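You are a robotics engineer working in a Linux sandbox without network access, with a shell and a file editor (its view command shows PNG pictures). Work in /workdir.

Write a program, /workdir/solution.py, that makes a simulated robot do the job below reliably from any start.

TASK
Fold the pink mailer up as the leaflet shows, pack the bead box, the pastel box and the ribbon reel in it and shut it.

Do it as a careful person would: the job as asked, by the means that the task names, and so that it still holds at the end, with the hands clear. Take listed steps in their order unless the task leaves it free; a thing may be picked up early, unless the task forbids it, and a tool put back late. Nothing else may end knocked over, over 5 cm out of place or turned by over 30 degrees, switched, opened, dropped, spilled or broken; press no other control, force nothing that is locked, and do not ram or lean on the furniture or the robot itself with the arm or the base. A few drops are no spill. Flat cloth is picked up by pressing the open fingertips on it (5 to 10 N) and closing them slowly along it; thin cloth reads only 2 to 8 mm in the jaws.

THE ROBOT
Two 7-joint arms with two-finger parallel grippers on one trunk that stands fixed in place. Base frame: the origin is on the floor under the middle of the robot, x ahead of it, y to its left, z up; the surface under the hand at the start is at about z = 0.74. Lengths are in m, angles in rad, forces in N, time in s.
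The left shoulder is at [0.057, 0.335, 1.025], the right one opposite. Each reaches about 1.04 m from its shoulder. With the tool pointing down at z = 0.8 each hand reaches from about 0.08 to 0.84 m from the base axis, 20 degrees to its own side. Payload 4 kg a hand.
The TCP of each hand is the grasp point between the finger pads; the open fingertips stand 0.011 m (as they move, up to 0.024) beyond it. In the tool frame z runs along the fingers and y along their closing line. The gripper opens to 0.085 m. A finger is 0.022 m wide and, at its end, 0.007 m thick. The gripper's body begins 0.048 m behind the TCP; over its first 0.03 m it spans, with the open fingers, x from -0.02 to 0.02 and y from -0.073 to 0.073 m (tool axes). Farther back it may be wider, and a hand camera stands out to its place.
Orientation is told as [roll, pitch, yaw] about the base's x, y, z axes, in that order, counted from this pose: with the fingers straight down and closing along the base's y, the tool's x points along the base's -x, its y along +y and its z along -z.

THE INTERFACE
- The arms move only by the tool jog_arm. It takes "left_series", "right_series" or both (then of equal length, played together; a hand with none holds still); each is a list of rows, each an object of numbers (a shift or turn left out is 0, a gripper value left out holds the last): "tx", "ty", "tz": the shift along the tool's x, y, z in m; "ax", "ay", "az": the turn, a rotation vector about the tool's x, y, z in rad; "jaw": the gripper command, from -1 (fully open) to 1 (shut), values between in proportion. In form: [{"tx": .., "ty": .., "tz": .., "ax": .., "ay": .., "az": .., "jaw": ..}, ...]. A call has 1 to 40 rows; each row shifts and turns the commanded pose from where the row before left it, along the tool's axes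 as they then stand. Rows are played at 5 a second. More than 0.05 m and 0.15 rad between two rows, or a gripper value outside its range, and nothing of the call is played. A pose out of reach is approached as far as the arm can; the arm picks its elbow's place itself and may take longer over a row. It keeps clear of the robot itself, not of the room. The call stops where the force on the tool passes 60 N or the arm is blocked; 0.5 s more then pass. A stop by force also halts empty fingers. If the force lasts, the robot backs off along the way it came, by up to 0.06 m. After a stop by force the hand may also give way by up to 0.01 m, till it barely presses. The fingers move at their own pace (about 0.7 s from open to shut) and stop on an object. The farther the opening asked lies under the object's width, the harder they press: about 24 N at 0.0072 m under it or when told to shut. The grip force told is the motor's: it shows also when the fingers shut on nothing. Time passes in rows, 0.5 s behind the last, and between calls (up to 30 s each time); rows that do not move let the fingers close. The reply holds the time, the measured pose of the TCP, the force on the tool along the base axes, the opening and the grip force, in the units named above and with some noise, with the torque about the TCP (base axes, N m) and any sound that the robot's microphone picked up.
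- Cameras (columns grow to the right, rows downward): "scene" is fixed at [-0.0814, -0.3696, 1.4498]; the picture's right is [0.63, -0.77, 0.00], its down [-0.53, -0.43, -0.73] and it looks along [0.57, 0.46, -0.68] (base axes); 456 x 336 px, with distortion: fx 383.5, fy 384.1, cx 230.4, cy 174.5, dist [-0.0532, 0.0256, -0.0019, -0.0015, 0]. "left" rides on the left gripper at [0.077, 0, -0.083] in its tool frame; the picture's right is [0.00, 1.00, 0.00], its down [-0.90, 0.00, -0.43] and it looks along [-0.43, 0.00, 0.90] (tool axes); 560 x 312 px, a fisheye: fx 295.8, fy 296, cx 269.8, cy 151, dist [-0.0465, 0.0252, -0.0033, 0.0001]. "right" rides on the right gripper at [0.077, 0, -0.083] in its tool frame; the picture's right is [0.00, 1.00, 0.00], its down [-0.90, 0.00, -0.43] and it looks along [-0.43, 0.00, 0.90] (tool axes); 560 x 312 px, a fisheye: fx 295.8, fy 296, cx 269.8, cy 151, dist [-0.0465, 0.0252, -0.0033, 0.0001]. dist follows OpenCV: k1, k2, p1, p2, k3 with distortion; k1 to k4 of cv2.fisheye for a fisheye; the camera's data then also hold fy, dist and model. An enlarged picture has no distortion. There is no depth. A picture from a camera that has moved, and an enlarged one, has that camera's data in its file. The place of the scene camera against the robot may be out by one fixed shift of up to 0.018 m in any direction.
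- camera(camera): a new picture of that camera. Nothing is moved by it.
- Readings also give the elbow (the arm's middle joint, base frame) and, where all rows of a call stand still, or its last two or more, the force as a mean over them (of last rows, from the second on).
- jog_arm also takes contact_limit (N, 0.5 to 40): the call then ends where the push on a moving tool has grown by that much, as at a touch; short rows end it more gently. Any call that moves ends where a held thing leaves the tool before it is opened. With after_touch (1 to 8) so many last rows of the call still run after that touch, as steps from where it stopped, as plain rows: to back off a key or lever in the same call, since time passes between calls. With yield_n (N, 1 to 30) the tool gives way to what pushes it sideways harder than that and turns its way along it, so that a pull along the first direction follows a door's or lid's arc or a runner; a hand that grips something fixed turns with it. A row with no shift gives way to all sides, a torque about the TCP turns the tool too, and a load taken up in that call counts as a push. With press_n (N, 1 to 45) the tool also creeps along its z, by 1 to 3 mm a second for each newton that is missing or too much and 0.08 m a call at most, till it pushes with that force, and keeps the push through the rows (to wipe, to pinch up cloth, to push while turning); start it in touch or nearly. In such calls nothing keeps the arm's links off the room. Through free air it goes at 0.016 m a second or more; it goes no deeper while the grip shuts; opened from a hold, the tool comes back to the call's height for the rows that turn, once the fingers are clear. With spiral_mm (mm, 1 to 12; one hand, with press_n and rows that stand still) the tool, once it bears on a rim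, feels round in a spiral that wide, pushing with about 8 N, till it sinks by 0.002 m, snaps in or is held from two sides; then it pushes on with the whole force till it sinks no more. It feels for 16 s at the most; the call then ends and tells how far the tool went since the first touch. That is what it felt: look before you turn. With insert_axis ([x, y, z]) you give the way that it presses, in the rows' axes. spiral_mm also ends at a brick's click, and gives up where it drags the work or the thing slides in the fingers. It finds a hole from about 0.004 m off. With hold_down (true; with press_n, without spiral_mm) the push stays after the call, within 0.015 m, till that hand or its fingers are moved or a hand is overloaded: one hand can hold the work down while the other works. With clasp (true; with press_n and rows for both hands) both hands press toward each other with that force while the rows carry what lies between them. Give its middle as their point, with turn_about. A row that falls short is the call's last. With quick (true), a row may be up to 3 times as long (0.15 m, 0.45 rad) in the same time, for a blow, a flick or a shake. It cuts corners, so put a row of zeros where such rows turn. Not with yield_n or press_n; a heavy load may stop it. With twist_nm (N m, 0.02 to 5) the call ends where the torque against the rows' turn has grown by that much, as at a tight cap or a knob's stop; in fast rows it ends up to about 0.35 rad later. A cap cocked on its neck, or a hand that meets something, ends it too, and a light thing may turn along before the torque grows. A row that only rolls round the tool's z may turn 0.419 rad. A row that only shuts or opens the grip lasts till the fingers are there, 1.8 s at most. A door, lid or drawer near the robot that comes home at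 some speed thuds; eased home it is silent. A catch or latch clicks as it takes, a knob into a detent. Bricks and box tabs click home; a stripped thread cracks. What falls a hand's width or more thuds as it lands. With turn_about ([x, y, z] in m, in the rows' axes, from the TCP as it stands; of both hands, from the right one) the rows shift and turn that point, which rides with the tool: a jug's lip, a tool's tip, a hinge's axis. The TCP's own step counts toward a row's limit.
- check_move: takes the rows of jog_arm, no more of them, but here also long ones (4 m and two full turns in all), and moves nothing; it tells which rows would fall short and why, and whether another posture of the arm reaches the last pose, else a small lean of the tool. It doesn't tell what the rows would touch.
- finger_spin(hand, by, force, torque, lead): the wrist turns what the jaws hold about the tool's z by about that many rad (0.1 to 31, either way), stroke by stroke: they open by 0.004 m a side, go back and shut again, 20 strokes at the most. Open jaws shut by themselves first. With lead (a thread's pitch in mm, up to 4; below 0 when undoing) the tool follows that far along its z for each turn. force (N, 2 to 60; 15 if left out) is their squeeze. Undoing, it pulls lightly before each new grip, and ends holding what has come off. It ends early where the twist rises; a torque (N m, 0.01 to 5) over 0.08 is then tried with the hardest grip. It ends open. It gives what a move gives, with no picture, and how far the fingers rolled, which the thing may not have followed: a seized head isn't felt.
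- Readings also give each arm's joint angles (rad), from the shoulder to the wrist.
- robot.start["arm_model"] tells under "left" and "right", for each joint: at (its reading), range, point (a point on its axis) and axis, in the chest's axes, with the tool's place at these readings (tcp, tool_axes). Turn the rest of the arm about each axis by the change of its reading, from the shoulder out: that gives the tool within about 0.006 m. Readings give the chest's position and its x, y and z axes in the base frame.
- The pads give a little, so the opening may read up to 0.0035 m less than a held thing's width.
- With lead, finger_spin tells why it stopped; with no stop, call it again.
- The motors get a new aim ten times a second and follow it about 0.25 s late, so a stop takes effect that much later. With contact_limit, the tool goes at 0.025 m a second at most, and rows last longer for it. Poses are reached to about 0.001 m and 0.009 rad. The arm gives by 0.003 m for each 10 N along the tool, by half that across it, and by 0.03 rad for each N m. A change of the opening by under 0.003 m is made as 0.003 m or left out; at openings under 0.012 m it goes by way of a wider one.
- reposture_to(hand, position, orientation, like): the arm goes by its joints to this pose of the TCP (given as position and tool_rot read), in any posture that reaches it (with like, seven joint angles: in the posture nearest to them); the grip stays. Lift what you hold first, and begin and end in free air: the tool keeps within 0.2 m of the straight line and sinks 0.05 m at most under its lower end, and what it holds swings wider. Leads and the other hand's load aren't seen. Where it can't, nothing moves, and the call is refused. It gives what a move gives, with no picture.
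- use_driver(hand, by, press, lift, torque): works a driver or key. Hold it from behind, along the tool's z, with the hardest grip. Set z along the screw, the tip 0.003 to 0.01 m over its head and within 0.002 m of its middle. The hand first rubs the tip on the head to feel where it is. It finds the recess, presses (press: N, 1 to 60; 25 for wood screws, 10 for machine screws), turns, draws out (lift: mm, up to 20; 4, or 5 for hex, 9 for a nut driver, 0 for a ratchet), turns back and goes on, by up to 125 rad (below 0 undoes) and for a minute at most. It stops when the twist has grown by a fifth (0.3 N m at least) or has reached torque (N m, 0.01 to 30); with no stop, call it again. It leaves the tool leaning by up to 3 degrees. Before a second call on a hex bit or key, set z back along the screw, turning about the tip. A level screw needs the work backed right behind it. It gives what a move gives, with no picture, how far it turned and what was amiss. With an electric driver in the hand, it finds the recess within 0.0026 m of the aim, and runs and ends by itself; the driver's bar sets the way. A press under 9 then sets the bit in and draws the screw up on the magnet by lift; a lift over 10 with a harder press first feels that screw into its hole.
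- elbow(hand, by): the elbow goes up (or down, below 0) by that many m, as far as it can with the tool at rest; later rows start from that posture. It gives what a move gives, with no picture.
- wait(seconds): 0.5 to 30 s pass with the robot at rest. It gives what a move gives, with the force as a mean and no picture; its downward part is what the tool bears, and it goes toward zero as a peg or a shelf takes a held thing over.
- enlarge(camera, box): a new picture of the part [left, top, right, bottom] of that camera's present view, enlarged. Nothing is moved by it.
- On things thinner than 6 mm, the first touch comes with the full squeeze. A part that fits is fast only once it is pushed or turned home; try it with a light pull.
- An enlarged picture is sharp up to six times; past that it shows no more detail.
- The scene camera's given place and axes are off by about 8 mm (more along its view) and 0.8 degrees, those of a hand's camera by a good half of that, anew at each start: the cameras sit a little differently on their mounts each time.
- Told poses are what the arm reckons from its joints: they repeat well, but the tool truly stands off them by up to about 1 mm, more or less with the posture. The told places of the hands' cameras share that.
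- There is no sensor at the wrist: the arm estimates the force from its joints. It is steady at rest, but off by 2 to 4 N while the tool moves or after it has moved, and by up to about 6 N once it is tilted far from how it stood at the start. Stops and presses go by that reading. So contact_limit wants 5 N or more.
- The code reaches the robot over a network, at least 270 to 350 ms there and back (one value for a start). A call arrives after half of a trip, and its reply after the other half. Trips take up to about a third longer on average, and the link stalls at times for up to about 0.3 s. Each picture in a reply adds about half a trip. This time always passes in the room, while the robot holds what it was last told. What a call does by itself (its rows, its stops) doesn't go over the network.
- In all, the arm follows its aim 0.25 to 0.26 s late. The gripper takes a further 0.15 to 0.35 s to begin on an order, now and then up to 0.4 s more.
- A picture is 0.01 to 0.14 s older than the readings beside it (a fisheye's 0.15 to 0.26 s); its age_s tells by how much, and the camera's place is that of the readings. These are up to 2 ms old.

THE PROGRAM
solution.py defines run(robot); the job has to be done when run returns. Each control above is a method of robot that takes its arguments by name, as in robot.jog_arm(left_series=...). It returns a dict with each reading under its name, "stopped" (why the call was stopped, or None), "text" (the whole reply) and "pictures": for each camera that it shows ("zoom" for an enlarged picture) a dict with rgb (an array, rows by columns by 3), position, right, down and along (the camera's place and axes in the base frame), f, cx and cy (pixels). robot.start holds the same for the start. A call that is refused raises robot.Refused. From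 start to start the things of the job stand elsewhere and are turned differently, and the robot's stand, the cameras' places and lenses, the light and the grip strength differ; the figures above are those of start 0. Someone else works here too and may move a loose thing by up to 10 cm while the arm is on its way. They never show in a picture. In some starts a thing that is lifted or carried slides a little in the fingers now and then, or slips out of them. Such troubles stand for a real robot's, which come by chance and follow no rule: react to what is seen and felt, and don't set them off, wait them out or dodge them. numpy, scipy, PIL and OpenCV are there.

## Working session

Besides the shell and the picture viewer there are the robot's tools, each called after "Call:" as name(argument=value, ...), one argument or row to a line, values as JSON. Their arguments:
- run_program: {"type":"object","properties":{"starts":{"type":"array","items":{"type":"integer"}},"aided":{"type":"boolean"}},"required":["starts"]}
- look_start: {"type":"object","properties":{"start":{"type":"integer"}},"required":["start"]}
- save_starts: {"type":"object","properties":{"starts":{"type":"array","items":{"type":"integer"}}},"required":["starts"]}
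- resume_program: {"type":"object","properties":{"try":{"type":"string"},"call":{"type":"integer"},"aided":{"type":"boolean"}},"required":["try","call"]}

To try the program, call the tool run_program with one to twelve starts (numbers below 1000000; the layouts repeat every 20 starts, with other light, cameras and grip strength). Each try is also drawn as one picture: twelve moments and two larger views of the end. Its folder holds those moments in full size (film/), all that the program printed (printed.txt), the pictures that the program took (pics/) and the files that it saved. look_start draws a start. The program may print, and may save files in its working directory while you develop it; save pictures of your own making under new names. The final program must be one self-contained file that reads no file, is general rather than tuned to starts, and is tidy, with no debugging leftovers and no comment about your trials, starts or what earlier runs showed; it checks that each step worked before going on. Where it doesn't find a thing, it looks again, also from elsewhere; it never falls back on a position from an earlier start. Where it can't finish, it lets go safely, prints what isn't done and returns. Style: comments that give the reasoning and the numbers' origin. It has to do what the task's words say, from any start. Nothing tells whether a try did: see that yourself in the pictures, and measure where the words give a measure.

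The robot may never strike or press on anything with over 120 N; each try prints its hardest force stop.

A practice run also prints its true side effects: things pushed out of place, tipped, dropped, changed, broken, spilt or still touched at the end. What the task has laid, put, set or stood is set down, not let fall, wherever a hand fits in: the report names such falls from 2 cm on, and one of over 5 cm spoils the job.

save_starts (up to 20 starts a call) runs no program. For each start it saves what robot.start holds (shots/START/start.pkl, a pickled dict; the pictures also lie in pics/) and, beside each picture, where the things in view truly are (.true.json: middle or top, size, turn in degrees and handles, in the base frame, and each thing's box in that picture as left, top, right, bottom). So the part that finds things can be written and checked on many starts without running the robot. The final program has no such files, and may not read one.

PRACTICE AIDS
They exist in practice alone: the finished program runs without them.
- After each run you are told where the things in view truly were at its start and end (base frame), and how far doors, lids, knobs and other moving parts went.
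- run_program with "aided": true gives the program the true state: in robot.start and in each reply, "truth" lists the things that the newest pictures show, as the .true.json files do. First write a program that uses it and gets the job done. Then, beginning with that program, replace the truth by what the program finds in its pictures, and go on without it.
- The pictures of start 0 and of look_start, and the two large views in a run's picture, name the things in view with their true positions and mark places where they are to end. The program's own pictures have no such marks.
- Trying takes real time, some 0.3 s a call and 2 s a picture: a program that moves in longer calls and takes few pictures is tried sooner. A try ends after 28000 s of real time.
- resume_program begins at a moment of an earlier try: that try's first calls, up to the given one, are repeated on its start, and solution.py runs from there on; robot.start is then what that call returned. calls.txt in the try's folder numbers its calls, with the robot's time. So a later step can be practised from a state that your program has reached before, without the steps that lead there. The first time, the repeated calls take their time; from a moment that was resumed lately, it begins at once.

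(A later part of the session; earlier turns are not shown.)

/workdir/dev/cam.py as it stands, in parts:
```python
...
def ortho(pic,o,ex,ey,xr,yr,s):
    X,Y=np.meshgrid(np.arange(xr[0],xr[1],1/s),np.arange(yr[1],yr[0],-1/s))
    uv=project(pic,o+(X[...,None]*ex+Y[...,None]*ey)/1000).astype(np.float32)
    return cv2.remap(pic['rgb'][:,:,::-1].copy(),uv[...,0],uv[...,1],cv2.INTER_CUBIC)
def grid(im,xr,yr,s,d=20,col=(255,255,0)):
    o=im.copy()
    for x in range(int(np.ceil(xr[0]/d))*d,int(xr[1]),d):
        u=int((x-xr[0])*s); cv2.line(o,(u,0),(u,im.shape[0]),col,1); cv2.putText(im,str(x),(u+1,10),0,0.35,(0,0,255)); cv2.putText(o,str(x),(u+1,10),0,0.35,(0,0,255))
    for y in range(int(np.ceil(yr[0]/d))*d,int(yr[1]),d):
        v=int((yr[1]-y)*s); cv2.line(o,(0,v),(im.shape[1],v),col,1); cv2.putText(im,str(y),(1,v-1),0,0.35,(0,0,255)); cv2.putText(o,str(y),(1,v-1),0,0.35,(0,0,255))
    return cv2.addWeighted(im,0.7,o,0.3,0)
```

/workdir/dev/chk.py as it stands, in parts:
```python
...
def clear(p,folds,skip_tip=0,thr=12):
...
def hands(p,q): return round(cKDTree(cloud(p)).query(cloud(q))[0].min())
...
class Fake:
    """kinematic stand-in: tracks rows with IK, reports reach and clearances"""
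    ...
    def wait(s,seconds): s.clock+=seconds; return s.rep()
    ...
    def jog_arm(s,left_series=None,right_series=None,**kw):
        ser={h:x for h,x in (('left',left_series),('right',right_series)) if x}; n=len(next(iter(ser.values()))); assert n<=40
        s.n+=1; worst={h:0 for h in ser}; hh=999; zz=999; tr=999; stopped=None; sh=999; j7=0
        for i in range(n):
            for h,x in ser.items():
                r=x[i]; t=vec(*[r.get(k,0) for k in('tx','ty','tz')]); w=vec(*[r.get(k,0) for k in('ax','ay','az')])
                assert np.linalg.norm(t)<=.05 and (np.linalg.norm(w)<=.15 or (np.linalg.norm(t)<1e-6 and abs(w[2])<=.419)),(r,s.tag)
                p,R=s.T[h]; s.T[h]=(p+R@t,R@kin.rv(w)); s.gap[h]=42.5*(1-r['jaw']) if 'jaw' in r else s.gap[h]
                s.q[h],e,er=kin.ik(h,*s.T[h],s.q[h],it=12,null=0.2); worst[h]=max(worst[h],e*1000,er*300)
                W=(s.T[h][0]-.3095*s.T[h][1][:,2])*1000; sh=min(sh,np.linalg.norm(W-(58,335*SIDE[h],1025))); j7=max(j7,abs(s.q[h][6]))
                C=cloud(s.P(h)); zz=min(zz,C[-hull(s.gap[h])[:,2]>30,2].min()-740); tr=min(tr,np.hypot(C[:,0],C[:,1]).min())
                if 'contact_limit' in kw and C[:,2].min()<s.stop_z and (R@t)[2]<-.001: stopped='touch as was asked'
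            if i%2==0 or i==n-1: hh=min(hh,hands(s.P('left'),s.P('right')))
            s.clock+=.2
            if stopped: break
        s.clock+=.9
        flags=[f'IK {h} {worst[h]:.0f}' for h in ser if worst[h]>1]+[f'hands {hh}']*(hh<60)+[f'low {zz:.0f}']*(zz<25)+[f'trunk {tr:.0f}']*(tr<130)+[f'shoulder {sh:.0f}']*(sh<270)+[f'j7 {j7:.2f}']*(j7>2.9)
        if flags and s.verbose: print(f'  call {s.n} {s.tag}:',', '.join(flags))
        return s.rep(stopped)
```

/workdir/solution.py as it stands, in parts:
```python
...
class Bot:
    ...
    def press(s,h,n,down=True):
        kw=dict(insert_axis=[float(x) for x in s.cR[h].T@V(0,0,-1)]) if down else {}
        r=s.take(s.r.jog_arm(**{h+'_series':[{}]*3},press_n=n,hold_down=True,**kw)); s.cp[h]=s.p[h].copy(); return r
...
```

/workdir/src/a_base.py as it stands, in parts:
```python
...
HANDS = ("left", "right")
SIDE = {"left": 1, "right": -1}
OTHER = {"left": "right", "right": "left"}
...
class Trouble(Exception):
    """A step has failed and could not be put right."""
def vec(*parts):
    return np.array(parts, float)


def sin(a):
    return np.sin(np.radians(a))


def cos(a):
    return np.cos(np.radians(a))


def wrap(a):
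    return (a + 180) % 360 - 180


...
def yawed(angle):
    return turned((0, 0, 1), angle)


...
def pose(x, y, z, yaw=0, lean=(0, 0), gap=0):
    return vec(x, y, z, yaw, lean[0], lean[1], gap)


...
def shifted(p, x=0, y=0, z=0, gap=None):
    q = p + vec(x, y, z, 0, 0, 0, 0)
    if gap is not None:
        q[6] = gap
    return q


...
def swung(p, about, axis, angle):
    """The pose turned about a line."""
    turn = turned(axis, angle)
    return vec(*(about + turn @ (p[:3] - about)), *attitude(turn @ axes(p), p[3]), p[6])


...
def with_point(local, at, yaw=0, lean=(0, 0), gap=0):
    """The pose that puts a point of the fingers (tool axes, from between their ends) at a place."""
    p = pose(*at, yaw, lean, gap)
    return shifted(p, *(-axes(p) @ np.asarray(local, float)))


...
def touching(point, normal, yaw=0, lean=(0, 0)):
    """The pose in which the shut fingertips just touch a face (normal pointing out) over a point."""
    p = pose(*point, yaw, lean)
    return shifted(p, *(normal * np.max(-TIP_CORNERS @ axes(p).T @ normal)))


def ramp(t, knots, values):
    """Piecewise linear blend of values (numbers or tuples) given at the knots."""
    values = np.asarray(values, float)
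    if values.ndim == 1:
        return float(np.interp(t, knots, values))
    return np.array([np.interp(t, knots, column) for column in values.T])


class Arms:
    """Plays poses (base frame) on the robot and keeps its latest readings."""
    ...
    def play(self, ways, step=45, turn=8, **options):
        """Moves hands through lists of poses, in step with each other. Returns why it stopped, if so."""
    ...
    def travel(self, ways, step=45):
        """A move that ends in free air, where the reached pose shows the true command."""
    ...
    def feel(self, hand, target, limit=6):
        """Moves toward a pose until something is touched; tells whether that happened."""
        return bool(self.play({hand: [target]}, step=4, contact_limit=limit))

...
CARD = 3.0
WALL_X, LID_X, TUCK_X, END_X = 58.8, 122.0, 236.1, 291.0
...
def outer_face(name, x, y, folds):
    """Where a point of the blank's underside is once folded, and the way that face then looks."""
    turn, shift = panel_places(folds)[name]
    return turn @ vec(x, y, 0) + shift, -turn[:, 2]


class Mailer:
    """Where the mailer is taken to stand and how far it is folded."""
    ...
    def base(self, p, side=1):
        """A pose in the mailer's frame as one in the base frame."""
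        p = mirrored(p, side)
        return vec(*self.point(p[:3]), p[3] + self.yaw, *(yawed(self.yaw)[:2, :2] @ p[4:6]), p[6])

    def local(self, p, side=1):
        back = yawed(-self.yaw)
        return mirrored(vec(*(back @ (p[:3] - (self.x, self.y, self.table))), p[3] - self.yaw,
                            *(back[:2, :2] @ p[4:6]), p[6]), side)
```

```bash
cd /workdir; cat runs/018_start11/printed.txt | cut -c1-220 | head -60; cat runs/018_start11/calls.txt | cut -c1-200 | head -40; python3 - <<'E'
import json,glob
for s in range(20):
    f=sorted(glob.glob(f'shots/{s}/**/*scene*.true.json',recursive=True))
    d=json.load(open(f[0]))
    if s==0: print(json.dumps(d)[:1500])
E
```

```text
{'right': array([-0.0002,  0.0007,  0.0007]), 'left': array([ 0.0003, -0.0004, -0.0002])}
0.10000000000013642
a t=13.0 err [-4.8 -0.6  0.8] fL [-9.5  0.2  6.5] fR [-7.4 -8.  40. ] | M 406,41,0 y8 t0 | 
arc20 t=14.8 err [-3.1  0.6 -2.1] fL [-5.8  2.4 -0.9] fR [-5.7 -5.7 40.4] | M 408,42,0 y7 t0 | FW16.3 ROW0.8
arc40 t=16.4 err [ 0.5 -0.   0.1] fL [-1.5  1.   1.8] fR [-5.1 -5.9 42.5] | M 409,43,0 y7 t0 | FW3.1 ROW0.7
rel t=17.8 err [ 0.4 -0.4  0.5] fL [ 0.  -0.4  1.1] fR [-5.1 -5.9 42.6] | M 409,43,0 y7 t0 | FW3.1 ROW0.7
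p t=21.7 err [ 2.2  2.2 17.3] fL [0.7 0.4 1.8] fR [-3.9 -4.8 24.4] | M 409,43,0 y7 t0 | FW3.1 ROW0.7
drag t=23.5 err [ 2.7  7.9 -0.9] fL [0.5 0.2 1.5] fR [-0.2  6.  23.5] | M 411,29,0 y7 t0 | FW3.4 LBE0.6 LOW0.6
drag t=25.4 err [ 0.8 -9.4  0.1] fL [0.7 0.1 2.4] fR [-1.4 -8.4 22.7] | M 414,41,0 y7 t0 | FW3.8 LBE0.6 RBE0.6
1 6.1 s jog_arm
2 8.0 s jog_arm
3 9.4 s jog_arm
4 9.7 s camera
5 11.6 s jog_arm
6 13.0 s jog_arm
7 14.8 s jog_arm
8 16.4 s jog_arm
9 17.8 s jog_arm
10 19.0 s jog_arm
11 20.4 s jog_arm
12 21.7 s jog_arm
13 23.5 s jog_arm
14 25.4 s jog_arm
{"time_s": 0.0, "things": [{"name": "pink mailer", "centre": [0.395, 0.078, 0.741], "size": [0.186, 0.118, 0.003], "yaw": -73.0, "tilt": 0, "foot_top_z": [0.74, 0.743], "box": [167, 174, 256, 229]}, {"name": "bead box", "centre": [0.291, -0.147, 0.749], "size": [0.056, 0.042, 0.018], "yaw": -56.0, "tilt": 0, "foot_top_z": [0.74, 0.758], "box": [246, 265, 275, 291]}, {"name": "pink mailer inside", "top": [0.399, 0.08, 0.743], "size": [0.142, 0.091], "yaw": -73.0}, {"name": "pastel box", "centre": [0.413, 0.37, 0.748], "size": [0.07, 0.04, 0.017], "yaw": -97.0, "tilt": 0, "foot_top_z": [0.74, 0.757], "box": [127, 134, 153, 157]}, {"name": "ribbon reel", "centre": [0.409, -0.231, 0.749], "size": [0.05, 0.05, 0.018], "yaw": 136.0, "tilt": 0, "foot_top_z": [0.74, 0.758], "box": [313, 251, 339, 275]}, {"name": "pink mailer right inner wall", "centre": [0.453, -0.107, 0.741], "handles": [[0.459, -0.129, 0.741]], "moves": "turns", "axis": [-0.95, -0.3, 0.0], "pivot": [0.443, -0.077, 0.741], "now": 0.0, "shut_open": [90.0, 0.0], "box": [268, 203, 306, 245]}, {"name": "pink mailer right wall top", "centre": [0.442, -0.074, 0.741], "moves": "turns", "axis": [-0.95, -0.3, 0.0], "pivot": [0.441, -0.071, 0.741], "now": 0.0, "shut_open":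 [90.0, 0.0], "box": [265, 203, 282, 238]}, {"name": "pink mailer right outer wall", "centre": [0.432, -0.041, 0.741], "moves": "turns", "axis": [-0.95, -0.3, 0.0], "pivot": [0.423, -0.011, 0.741], "now": -0.0, "shut_open": [90.0, 0.0], "box": [239, 194, 281
```

View /workdir/dev/leaf.png

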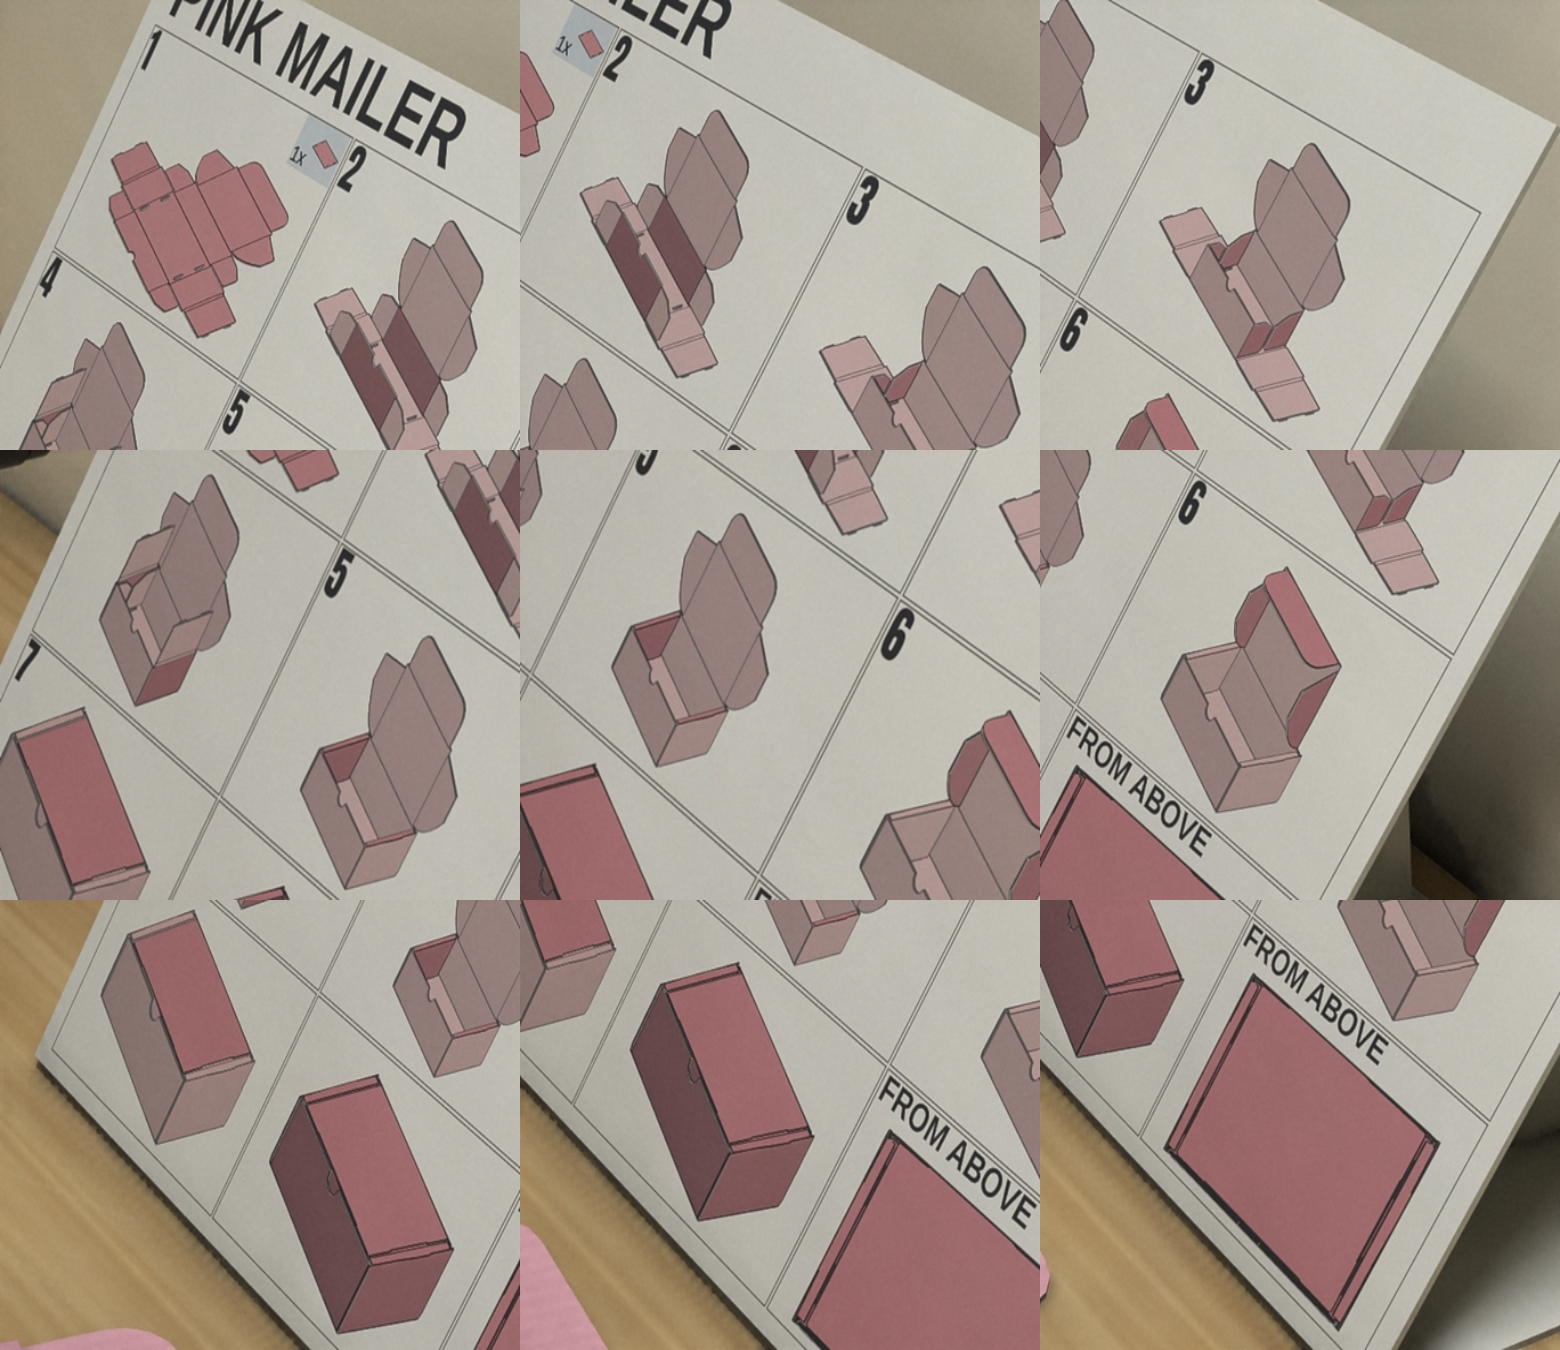

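```bash
cd /workdir; cat dev/geo.py | head -30; cat dev/d1.py | head -40; python3 - <<'E'
import json,glob,pickle,numpy as np
for s in range(20):
    T={}
    for f in sorted(glob.glob(f'shots/{s}/**/*.true.json',recursive=True)):
        for t in json.load(open(f))['things']: T[t['name']]=t
    m=T['pink mailer']; a=(m['yaw']+90+180)%360-180
    o=f"{s:2d} M {m['centre'][0]*1000:.0f},{m['centre'][1]*1000:.0f} y{a:.0f}"
    for n in ('bead box','pastel box','ribbon reel'):
        if n in T: t=T[n]; o+=f" | {n[:4]} {t['centre'][0]*1000:.0f},{t['centre'][1]*1000:.0f} y{t['yaw']:.0f}"
    o+=' '+str([ (n,T[n].get('centre')) for n in T if 'mailer' not in n and n not in('bead box','pastel box','ribbon reel')])
    print(o)
E
```

```text
import json,glob,numpy as np,collections
acc=collections.defaultdict(lambda: collections.defaultdict(list))
for i in range(20):
    th={}
    for f in glob.glob(f'/workdir/shots/{i}/pics/*.true.json'):
        for t in json.load(open(f))['things']: th[t['name']]=t
    m=th['pink mailer']; c=np.array(m['centre']); a=np.radians(m['yaw']+90)
    R=np.array([[np.cos(a),-np.sin(a),0],[np.sin(a),np.cos(a),0],[0,0,1]])
    for n,t in th.items():
        if 'mailer' not in n or 'leaflet' in n: continue
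        for k in ('centre','pivot','top'):
            if k in t: acc[n][k].append(R.T@(np.array(t[k])-c))
        if 'handles' in t: acc[n]['h'].append(R.T@(np.array(t['handles'][0])-c))
        if 'axis' in t: acc[n]['axis'].append(R.T@np.array(t['axis'])/1000)
for n in sorted(acc):
    print(n[12:].ljust(18),'  '.join(f"{k} {np.round(np.mean(v,0)*1000,1)} n={len(v)}" for k,v in acc[n].items()))
from chk import *
F=dict(front=90,back=87)
ims=[render([pose(30,50,22,0,(-25,10)),pose(-58.8,-30,40,-270,(0,-20),3)],F,None)]
cv2.imwrite('/workdir/dev/m1.png',np.vstack(ims))
print(clear(pose(30,50,22,0,(-25,10)),F))
 0 M 395,78 y17 | bead 291,-147 y-56 | past 413,370 y-97 | ribb 409,-231 y136 []
 1 M 341,18 y-2 | bead 488,-244 y-156 | past 445,274 y-97 | ribb 580,-181 y131 []
 2 M 412,-27 y-23 | bead 516,-326 y83 | past 510,293 y12 | ribb 436,-280 y-162 [('owl wing', [0.538, -0.515, 0.745])]
 3 M 367,-47 y-1 | bead 429,-339 y-127 | past 508,242 y124 | ribb 540,-253 y-97 []
 4 M 444,-15 y23 | bead 739,-185 y-23 | past 543,345 y-25 | ribb 620,-250 y66 [('owl wing', [0.588, -0.465, 0.745])]
 5 M 408,-83 y-3 | bead 591,-332 y-98 | past 553,197 y-132 | ribb 490,-357 y153 [('owl wing', [0.538, -0.615, 0.745])]
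 6 M 312,-87 y-7 | bead 577,-339 y-51 | past 614,185 y133 | ribb 435,-324 y-86 [('owl wing', [0.488, -0.615, 0.745])]
 7 M 489,45 y-10 | bead 467,-297 y166 | past 671,197 y-154 | ribb 592,-240 y47 []
 8 M 481,-72 y30 | bead 507,-364 y115 | past 692,231 y-44 | ribb 629,-360 y-29 []
 9 M 453,80 y117 | bead 272,-222 y44 | past 590,286 y124 | ribb 504,-208 y-17 []
10 M 412,11 y-51 | bead 519,-351 y-100 | past 454,259 y110 | ribb 342,-234 y-81 []
11 M 406,41 y8 | bead 427,-313 y42 | past 556,334 y-3 | ribb 589,-267 y51 []
12 M 457,-172 y10 | bead 599,-382 y111 | past 595,198 y-72 | ribb 381,-402 y52 []
13 M 444,67 y21 | bead 329,-151 y-99 | past 459,401 y-64 | ribb 422,-186 y74 []
14 M 405,-157 y14 | bead 663,-385 y-127 | past 498,228 y158 | ribb 369,-419 y-154 [('owl wing', [0.538, -0.615, 0.745])]
15 M 326,-25 y-7 | bead 565,-234 y-108 | past 485,323 y-178 | ribb 354,-315 y-51 [('owl wing', [0.488, -0.565, 0.745]), ('owl beak', [0.596, -0.581, 0.745]), ('eye disc', [0.573, -0.675, 0.745])]
16 M 429,-50 y-11 | bead 489,-344 y156 | past 634,151 y-162 | ribb 647,-283 y119 []
17 M 432,80 y-32 | bead 398,-196 y-121 | past 624,271 y-33 | ribb 538,-208 y146 []
18 M 485,52 y27 | bead 585,-259 y125 | past 711,324 y-129 | ribb 721,-139 y-65 []
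19 M 339,18 y-9 | bead 622,-233 y69 | past 629,240 y63 | ribb 487,-266 y142 []
```

```bash
cd /workdir/dev; cat > d2.py <<'E'
import pickle,numpy as np,cv2,cam
ims=[]
for s in range(20):
    S=pickle.load(open(f'/workdir/shots/{s}/start.pkl','rb')); p=S['pictures']['scene']
    xr=(-650,650);yr=(100,1000);sc=.3
    im=cam.ortho(p,np.array([0,0,.74]),np.array([0,-1,0.]),np.array([1,0,0.]),xr,yr,sc)
    im=cam.grid(im,xr,yr,sc,200); cv2.putText(im,str(s),(170,25),0,.7,(255,255,255),2)
    ims.append(im)
cv2.imwrite('a.png',np.vstack([np.hstack(ims[i:i+4]) for i in range(0,20,4)]))
print(p.keys(), p.get('model'))
E
python3 d2.py
```

```text
dict_keys(['position', 'right', 'down', 'along', 'f', 'cx', 'cy', 'fy', 'dist', 'model', 'age_s', 'rgb']) radial
```

View /workdir/dev/a.png

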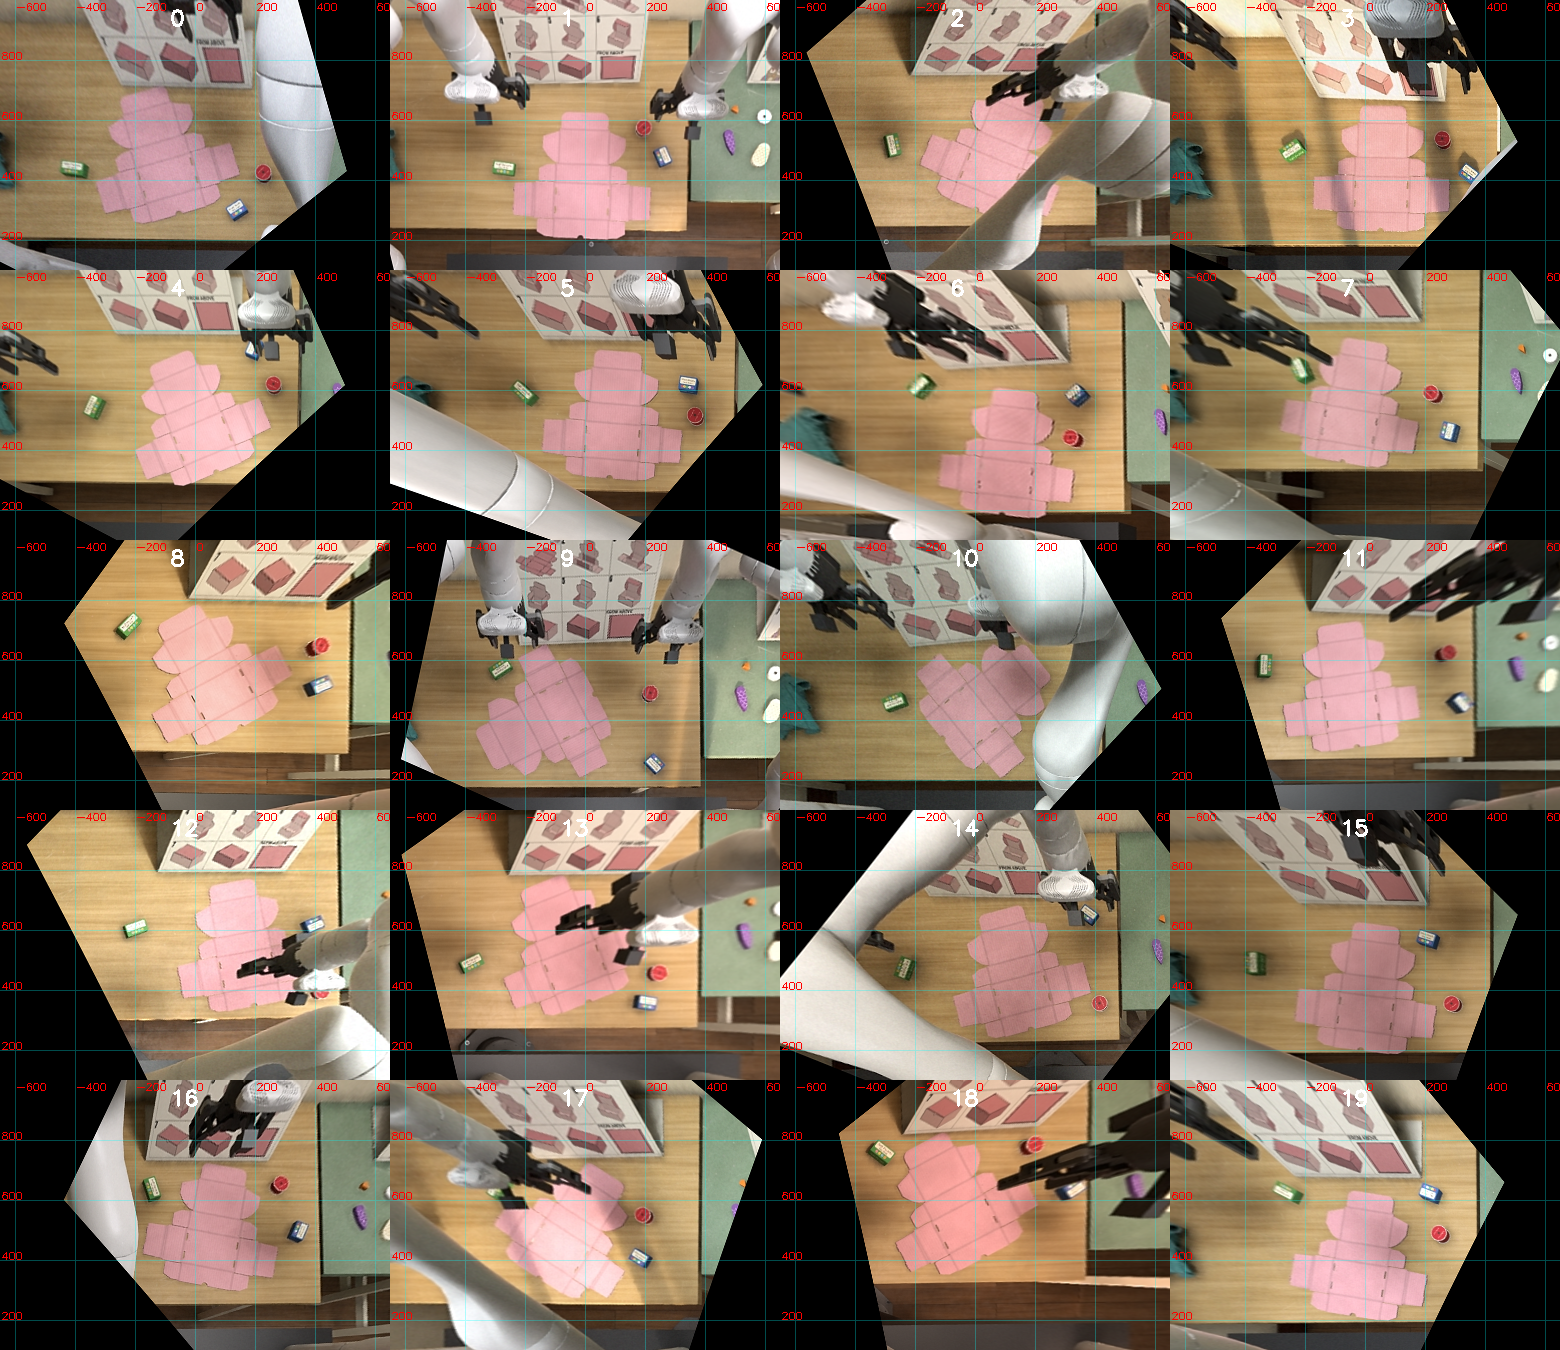

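```bash
cd /workdir; cat > src/c_fold.py <<'E'


# ---------------------------------------------------------------------------------------------
# The job
#
# Poses are in the mailer's frame and written for its left side: "own" is the hand of the side
# being worked on, "other" the opposite one.
# ---------------------------------------------------------------------------------------------

class Folding:
    def __init__(self, robot):
        self.arms = Arms(robot)
        self.box = None
        self.side = 1

    def hand(self, role):
        own = "left" if self.side == 1 else "right"
        return own if role == "own" else OTHER[own]

    def ways(self, roles):
        return {self.hand(r): [self.box.base(p, self.side) for p in way] for r, way in roles.items()}

    def aim(self, role):
        return self.box.local(self.arms.aim[self.hand(role)], self.side)

    def at(self, role):
        return self.box.local(self.arms.at[self.hand(role)], self.side)

    def go(self, step=45, **roles):
        """A move that ends in free air."""
        self.arms.travel(self.ways(roles), step)

    def work(self, step=20, **roles):
        """A move that ends against the card."""
        stopped = self.arms.play(self.ways(roles), step)
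        if stopped:
            raise Trouble("a move was stopped: " + stopped)

    def touch(self, role, depth=25):
        """Lowers a hand till it touches; returns its height there."""
        if not self.arms.feel(self.hand(role), self.box.base(shifted(self.aim(role), z=-depth), self.side)):
            raise Trouble("nothing was felt under the hand")
        return self.at(role)[2]

    def hold(self, role, newtons):
        self.touch(role)
        self.arms.press(self.hand(role), newtons)

    def let_go(self, role, rise=30):
        self.go(**{role: [shifted(self.aim(role), z=rise)]})

    def square_up(self, x, y, yaw):
        """Slides the flat blank with a fingertip in each of two opposite inside corners."""
        box = self.box
        middle = (box.yaw + yaw) / 2
        corners = [(sx, sy) for sx in (1, -1) for sy in (1, -1)]
        sx, sy = max(corners, key=lambda c: (yawed(middle) @ (71 * c[0], 151 * c[1], 0))[1])
        grips = {}
        for role, s in (("own", 1), ("other", -1)):
            quarter = round((30 * s - middle) / 90)
            half = (7, 11) if quarter % 2 else (11, 7)
            grips[role] = lambda out, z, s=s, q=quarter, h=half: pose(
                s * sx * (60 + h[0] + out), s * sy * (144 + h[1] + out), z, 90 * q)
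        self.go(**{r: [g(12, 120), g(12, 12)] for r, g in grips.items()})
        height = {r: self.touch(r) + 0.8 for r in grips}
        self.work(step=4, **{r: [g(12, height[r]), g(-0.3, height[r])] for r, g in grips.items()})
        first, last = vec(box.x, box.y, box.yaw), vec(x, y, yaw)
        stops = [Mailer(*(first + (last - first) * t), box.table) for t in np.linspace(0, 1, 9)[1:]]
        self.arms.play({self.hand(r): [m.base(g(-0.3, height[r])) for m in stops] for r, g in grips.items()}, step=12)
        box.x, box.y, box.yaw = last
        self.go(**{r: [g(4, height[r] + 1), g(4, 30), g(4, 150)] for r, g in grips.items()})

    def front_wall(self):
        y, reach = 30, LID_X - WALL_X - 8

        def edge(x, z, tilt=0):
            return with_point((-11, 0, 0), (x, y, z), 0, (-tilt, 0))

        def lift(table):
            return [edge(-WALL_X - reach * cos(a), table + reach * sin(a), 0.6 * a) for a in range(0, 41, 4)]

        def push(a):
            point, normal = outer_face("front", -WALL_X - 45, y, {"front": a})
            return touching(point, normal, 0, (ramp(a, (50, 170), (-26, -18)), 0))

        holder = pose(30, 10, CARD + 10, -180, (27, 0), 85)
        self.go(own=[edge(-LID_X - 20, 150), edge(-LID_X - 7, 40), edge(-LID_X - 7, 9)],
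                other=[pose(60, -100, 150, -90), shifted(holder, z=60), holder])
        self.hold("other", 38)
        table = self.touch("own")
        self.work(step=4, own=[edge(-WALL_X - reach, table - 0.5)])
        self.work(step=8, own=lift(table))
        self.note("lift 1")
        self.go(own=[edge(-LID_X - 12, 35, 15), edge(-LID_X - 12, 12), edge(-LID_X - 7, table + 0.3)])
        self.note("set 1")
        self.work(step=4, own=[edge(-WALL_X - reach, table)])
        self.work(step=8, own=lift(table))
        self.note("lift 2")
        self.work(own=[push(a) for a in (55, 75, 95, 115, 135, 155, 170)])
        self.note("through")
        self.arms.wait(1)
        self.go(own=[push(a) for a in (150, 125, 100, 80)] + [shifted(push(80), x=-10, z=90)])
        self.let_go("other")
        self.box.folds["front"] = 92
        self.note("front")

    def back_wall(self):
        def behind(a):
            point, normal = outer_face("tuck", 250, 57, {"back": a})
            lean = ramp(a, (15, 50, 90, 150), ((-10, 69), (12, 66), (20, 55), (5, 35)))
            return touching(point, normal, 90, lean)

        grip = pose(-WALL_X, -30, 42, -90, (0, -20), 0)
        under = pose(250, 57, 32, 90, (-10, 69))
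        self.go(other=[shifted(self.aim("other"), z=90), shifted(grip, z=70, gap=40), shifted(grip, gap=40)],
                own=[pose(50, 200, 200, 45, (0, 30)), shifted(under, y=70, z=80), shifted(under, y=45)])
        self.work(other=[grip, grip, grip, grip])
        self.note("pinched")
        for a in (10, 20, 30, 40):
            self.work(other=[shifted(swung(grip, vec(-WALL_X, 0, 0), (0, -1, 0), a), z=a / 2)])
            self.note(f"tilt {a}")
        self.work(own=[under])
        self.work(other=[shifted(swung(grip, vec(-WALL_X, 0, 0), (0, -1, 0), a), z=a / 2) for a in (30, 20, 10)])
        self.note("lowered")
        holder = pose(-15, -45, 25, 0, (-5, -35))
        self.go(other=[shifted(self.aim("other"), gap=40)] * 3 + [shifted(grip, z=70, gap=40), shifted(holder, z=70), holder])
        self.note("released")
        self.touch("other", 35)
        self.arms.press(self.hand("other"), 20)
        self.note("held")
        self.work(own=[behind(a) for a in range(20, 101, 10)], step=30)
        self.note("100")
        self.go(own=[behind(a) for a in range(90, 39, -10)])
        self.note("back")
        holder = pose(-5, -150, CARD + 12, 0, (0, -35))
        self.let_go("other", 20)
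        self.go(other=[holder])
        self.hold("other", 20)
        self.work(own=[behind(a) for a in list(range(50, 141, 10)) + [148]], step=30)
        self.note("148")
        self.arms.wait(10)
        self.note("148 held")
        self.go(own=[behind(a) for a in range(140, 69, -10)] + [shifted(behind(70), y=100)])
        self.let_go("other")
        self.box.folds["back"] = 87
        self.note("back wall")
E
cat > dev/wrap.py <<'E'


import os, pickle
np.set_printoptions(precision=1, suppress=True, linewidth=170)
START = int(os.getcwd().split('start')[-1].split('_')[0]) if 'start' in os.getcwd() else 0
VAR = START // 20


class Dev(Folding):
    def __init__(self, robot):
        super().__init__(robot)
        self.truth = {}
        a = self.arms
        for h in HANDS:
            near = SIDE[h] * np.degrees(2.55 - robot.start[h + '_joint angles'][6]) if WIND is None else WIND[h]
            a.at[h][3] = a.aim[h][3] = near + wrap(a.at[h][3] - near)
        read = a.read
        def reading(reply):
            for t in reply.get('truth') or []:
                self.truth[t['name']] = t
            if reply.get('stopped') and 'as was asked' not in reply['stopped']: print('   STOP', reply['stopped'][:150])
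            if 'click' in reply.get('text', '') or 'thud' in reply.get('text', ''): print('   SOUND', {k: v for k, v in reply.items() if 'sound' in k or 'heard' in k} or reply['text'][-200:])
            return read(reply)
        a.read = reading
        reading(robot.start)

    def locate(self):
        m = self.truth['pink mailer']
        folds = self.box.folds if self.box else {}
        self.box = Mailer(m['centre'][0] * 1000, m['centre'][1] * 1000, wrap(m['yaw'] + 90), 740)
        self.box.folds = folds

    def note(self, tag):
        m = self.truth['pink mailer']; a = self.arms
        ab = lambda n: ''.join(w[0] for w in n[12:].split()).upper() if n != 'pink mailer lid' else 'LID'
        f = lambda h: ','.join(f'{v:.0f}' for v in a.force[h])
        print(f"{tag} t={a.reply.get('clock')} fL {f('left')} fR {f('right')} | M {m['centre'][0]*1000:.0f},{m['centre'][1]*1000:.0f},{m['centre'][2]*1000-741:.0f} y{wrap(m['yaw']+90):.0f} t{m['tilt']} | "
              + ' '.join(f"{ab(n)}{t['now']:.0f}" for n, t in sorted(self.truth.items()) if 'now' in t and 'mailer' in n and abs(t['now']) > 1.5))
E
cat > dev/mk.sh <<'E'
#!/bin/bash
# mk.sh main.py : builds solution.py for a dev run
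cd /workdir; cat src/[a-y]_*.py dev/wrap.py dev/$1 > solution.py; python3 -m py_compile solution.py
E
chmod +x dev/mk.sh
cat > dev/m1.py <<'E'
WIND = None
def run(robot):
    j = Dev(robot); j.locate(); j.note('start')
    j.square_up(417, 0, 0); j.note('squared'); 
    j.front_wall(); j.locate()
    j.back_wall()
E
cat > dev/fake.py <<'E'
# runs solution.py against the kinematic stand-in
import sys; sys.path.insert(0,'/workdir/dev'); sys.path.insert(0,'/workdir')
import chk, solution as S, numpy as np
x,y,yaw=[float(v) for v in sys.argv[1:4]]
F=chk.Fake(743.5)
F.start['truth']=[dict(name='pink mailer',centre=[x/1000,y/1000,.741],yaw=yaw-90,tilt=0)]
def note(self,tag):
    F.tag=tag
    print(tag,f't={F.clock:.0f}',{r:chk.clear(self.box.local(self.arms.at[h]),self.box.folds,thr=8) for r,h in(('L','left'),('R','right'))} if '-v' in sys.argv else '')
def locate(self):
    if self.box is None: self.box=S.Mailer(x,y,yaw,740)
S.Dev.note=note; S.Dev.locate=locate
S.run(F); print('time',F.clock,'calls',F.n)
E
dev/mk.sh m1.py; time python3 dev/fake.py 406 41 8
```

```text
start t=0 Traceback (most recent call last):
  File "/workdir/dev/fake.py", line 13, in <module>
    S.run(F); print('time',F.clock,'calls',F.n)
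    ~~~~~^^^
  File "/workdir/solution.py", line 492, in run
    j.square_up(417, 0, 0); j.note('squared');
    ~~~~~~~~~~~^^^^^^^^^^^
  File "/workdir/solution.py", line 368, in square_up
    self.go(**{r: [g(12, 120), g(12, 12)] for r, g in grips.items()})
    ~~~~~~~^^^^^^^^^^^^^^^^^^^^^^^^^^^^^^^^^^^^^^^^^^^^^^^^^^^^^^^^^^
  File "/workdir/solution.py", line 335, in go
    self.arms.travel(self.ways(roles), step)
    ~~~~~~~~~~~~~~~~^^^^^^^^^^^^^^^^^^^^^^^^
  File "/workdir/solution.py", line 193, in travel
    stopped = self.play(ways, step)
  File "/workdir/solution.py", line 174, in play
    reply = self.robot.jog_arm(**{h + "_series": r[first:first + 40] for h, r in rows.items()}, **options)
  File "/workdir/dev/chk.py", line 96, in jog_arm
    flags=[f'IK {h} {worst[h]:.0f}' for h in ser if worst[h]>1]+[f'hands {hh}']*(hh<60)+[f'low {zz:.0f}']*(zz<25)+[f'trunk {tr:.0f}']*(tr<130)+[f'shoulder {sh:.0f}']*(sh<270)+[f'j7 {j7:.2f}']*(j7>2.9)
                                                                                        ~~~~~~~~~~~~~~~~~^^~~~~~~
TypeError: can't multiply sequence by non-int of type 'numpy.bool'

real	0m0.936s
user	0m0.898s
sys	0m0.108s
```

```bash
cd /workdir; python3 - <<'E'
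s=open('dev/chk.py').read()
a=s.index("        flags=[f'IK"); b=s.index("        if flags and")
s=s[:a]+"        flags=[f'IK {h} {worst[h]:.0f}' for h in ser if worst[h]>1]+[t for t,c in ((f'hands {hh}',hh<30),(f'low {zz:.0f}',zz<15),(f'trunk {tr:.0f}',tr<130),(f'shoulder {sh:.0f}',sh<262),(f'j7 {j7:.2f}',j7>2.9)) if c]\n"+s[b:]
open('dev/chk.py','w').write(s)
E
time python3 dev/fake.py 406 41 8
```

```text
start t=0 
squared t=12 
  call 12 squared: trunk 116
lift 1 t=27 
  call 13 lift 1: trunk 125
set 1 t=29 
  call 15 set 1: trunk 116
lift 2 t=34 
  call 16 lift 2: hands 24, trunk 122
through t=36 
front t=40 
  call 19 front: low 15
pinched t=48 
tilt 10 t=49 
tilt 20 t=50 
  call 23 tilt 20: IK right 33, shoulder 230
tilt 30 t=52 
  call 24 tilt 30: IK right 61, shoulder 204
tilt 40 t=53 
  call 25 tilt 40: low 15
  call 26 tilt 40: IK right 45, shoulder 215
lowered t=56 
  call 27 lowered: IK right 442, j7 3.05
released t=61 
  call 28 released: IK right 161, j7 3.05
held t=65 
100 t=69 
back t=71 
148 t=82 
148 held t=92 
back wall t=96 
time 95.80000000000041 calls 38
real	0m10.699s
user	0m10.791s
sys	0m0.104s
```

```bash
cd /workdir; python3 - <<'E'
s=open('src/c_fold.py').read()
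s=s.replace('''        def edge(x, z, tilt=0):
            return with_point((-11, 0, 0), (x, y, z), 0, (-tilt, 0))
''','''        def edge(x, z, tilt=0):
            return with_point((-11, 0, 0), (x, y, z), 0, (-tilt, 0))
''').replace("table + reach * sin(a), 0.6 * a)","table + reach * sin(a), 0.3 * a)")
s=s.replace("touching(point, normal, 0, (ramp(a, (50, 170), (-26, -18)), 0))","touching(point, normal, 0, ramp(a, (50, 110, 170), ((-12, 5), (-14, 15), (-18, 15))))")
s=s.replace("edge(-LID_X - 12, 35, 15)","edge(-LID_X - 12, 35, 6)")
s=s.replace("grip = pose(-WALL_X, -30, 42, -90, (0, -20), 0)","grip = pose(-WALL_X, -30, 42, -90, (0, -12), 0)")
a=s.index("        for a in (10, 20, 30, 40):"); b=s.index('        self.note("lowered")')
s=s[:a]+'''        def carried(tilt, rise):
            return shifted(swung(grip, vec(-WALL_X, 0, 0), (0, -1, 0), tilt), z=rise)

        for a, z in ((5, 15), (15, 30), (15, 100)):
            self.work(other=[carried(a, z)])
            self.note(f"tilt {a} {z}")
        self.work(own=[under])
        self.work(other=[carried(10, 30), carried(5, 2)])
'''+s[b:]
open('src/c_fold.py','w').write(s)
E
dev/mk.sh m1.py; python3 dev/fake.py 406 41 8 | grep call; sed -i 's/j.square_up(417, 0, 0)/j.square_up(XC, 0, 0)/; 1i XC = 345' dev/m1.py; dev/mk.sh m1.py;  python3 dev/fake.py 340 18 -2 | grep call; sed -i 's/XC = 345/XC = 417/' dev/m1.py; dev/mk.sh m1.py
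cat > dev/d3.py <<'E'
from chk import *
def behind(a):
    point, normal = outer_face("tuck", 250, 57, {"back": a})
    lean = ramp(a, (15, 50, 90, 150), ((-10, 69), (12, 66), (20, 55), (5, 35)))
    return touching(point, normal, 90, lean)
h1=pose(-15, -45, 3, 0, (-5, -35)); h2=pose(-5, -150, 3, 0, (0, -35))
for a in range(20,151,20):
    F=dict(front=92,back=a); print(a,clear(behind(a),F,6),clear(h1 if a<=100 else h2,F,10),clear(h2,F,10))
def push(a):
    point, normal = outer_face("front", -WALL_X - 45, 30, {"front": a})
    return touching(point, normal, 0, ramp(a, (50, 110, 170), ((-12, 5), (-14, 15), (-18, 15))))
H=pose(30, 10, 3, -180, (27, 0), 85)
for a in (55,95,135,170): F=dict(front=a); print(a,clear(push(a),F,6),clear(H,F,10),hands(push(a),H))
E
cd dev; python3 d3.py
```

```text
  call 16 lift 2: hands 28
  call 19 front: low 15
  call 24 tilt 15 100: low 15
time 94.10000000000039 calls 37
  call 1 start: shoulder 262
  call 2 start: shoulder 259
  call 4 start: shoulder 259
  call 7 squared: trunk 96
  call 10 squared: trunk 109
  call 11 squared: trunk 112
  call 12 squared: trunk 110
  call 13 lift 1: trunk 90
  call 14 set 1: trunk 112
  call 15 set 1: trunk 110
  call 16 lift 2: hands 28, trunk 127
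  call 19 front: low 15
  call 24 tilt 15 100: low 15
  call 35 back: shoulder 253
time 94.5000000000004 calls 37
20 {'lid': (3, 29), 'tuck': (-1, 23), 'left wing': (-1, 56), 'z': 36} {'floor': (1, 11), 'z': 21} {'right outer': (8, 11), 'right top': (4, 11), 'right inner': (2, 11), 'z': 22}
40 {'lid': (10, 8), 'tuck': (-1, 11), 'z': 99} {'floor': (1, 11), 'z': 21} {'right outer': (8, 11), 'right top': (4, 11), 'right inner': (2, 11), 'z': 22}
60 {'lid': (9, 8), 'tuck': (-1, 26), 'z': 151} {'floor': (1, 11), 'z': 21} {'right outer': (8, 11), 'right top': (4, 11), 'right inner': (2, 11), 'z': 22}
80 {'lid': (10, 8), 'tuck': (1, 8), 'z': 189} {'floor': (1, 11), 'z': 21} {'right outer': (8, 11), 'right top': (4, 11), 'right inner': (2, 11), 'z': 22}
100 {'tuck': (1, 8), 'z': 199} {'floor': (1, 11), 'right wing': (5, 146), 'z': 21} {'right outer': (8, 11), 'right top': (4, 11), 'right inner': (2, 11), 'z': 22}
120 {'tuck': (2, 8), 'z': 185} {'right outer': (8, 11), 'right top': (4, 11), 'right inner': (2, 11), 'z': 22} {'right outer': (8, 11), 'right top': (4, 11), 'right inner': (2, 11), 'z': 22}
140 {'tuck': (3, 8), 'z': 149} {'right outer': (8, 11), 'right top': (4, 11), 'right inner': (2, 11), 'z': 22} {'right outer': (8, 11), 'right top': (4, 11), 'right inner': (2, 11), 'z': 22}
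55 {'front': (-1, 11), 'z': 58} {'floor': (5, 11), 'z': 27} 94
95 {'front': (2, 8), 'z': 73} {'floor': (5, 11), 'z': 27} 79
135 {'front': (6, 8), 'z': 63} {'floor': (5, 11), 'z': 27} 50
170 {'front': (7, 8), 'z': 37} {'floor': (5, 11), 'z': 27} 29
```

```bash
cd /workdir; sed -i 's/^XC = 417/XC = {11: 417, 3: 350}[START % 20]/' dev/m1.py; sed -i 's/pose(-5, -150, CARD + 12/pose(-5, -145, CARD + 16/' src/c_fold.py; dev/mk.sh m1.py
```

```text
(no output)
```

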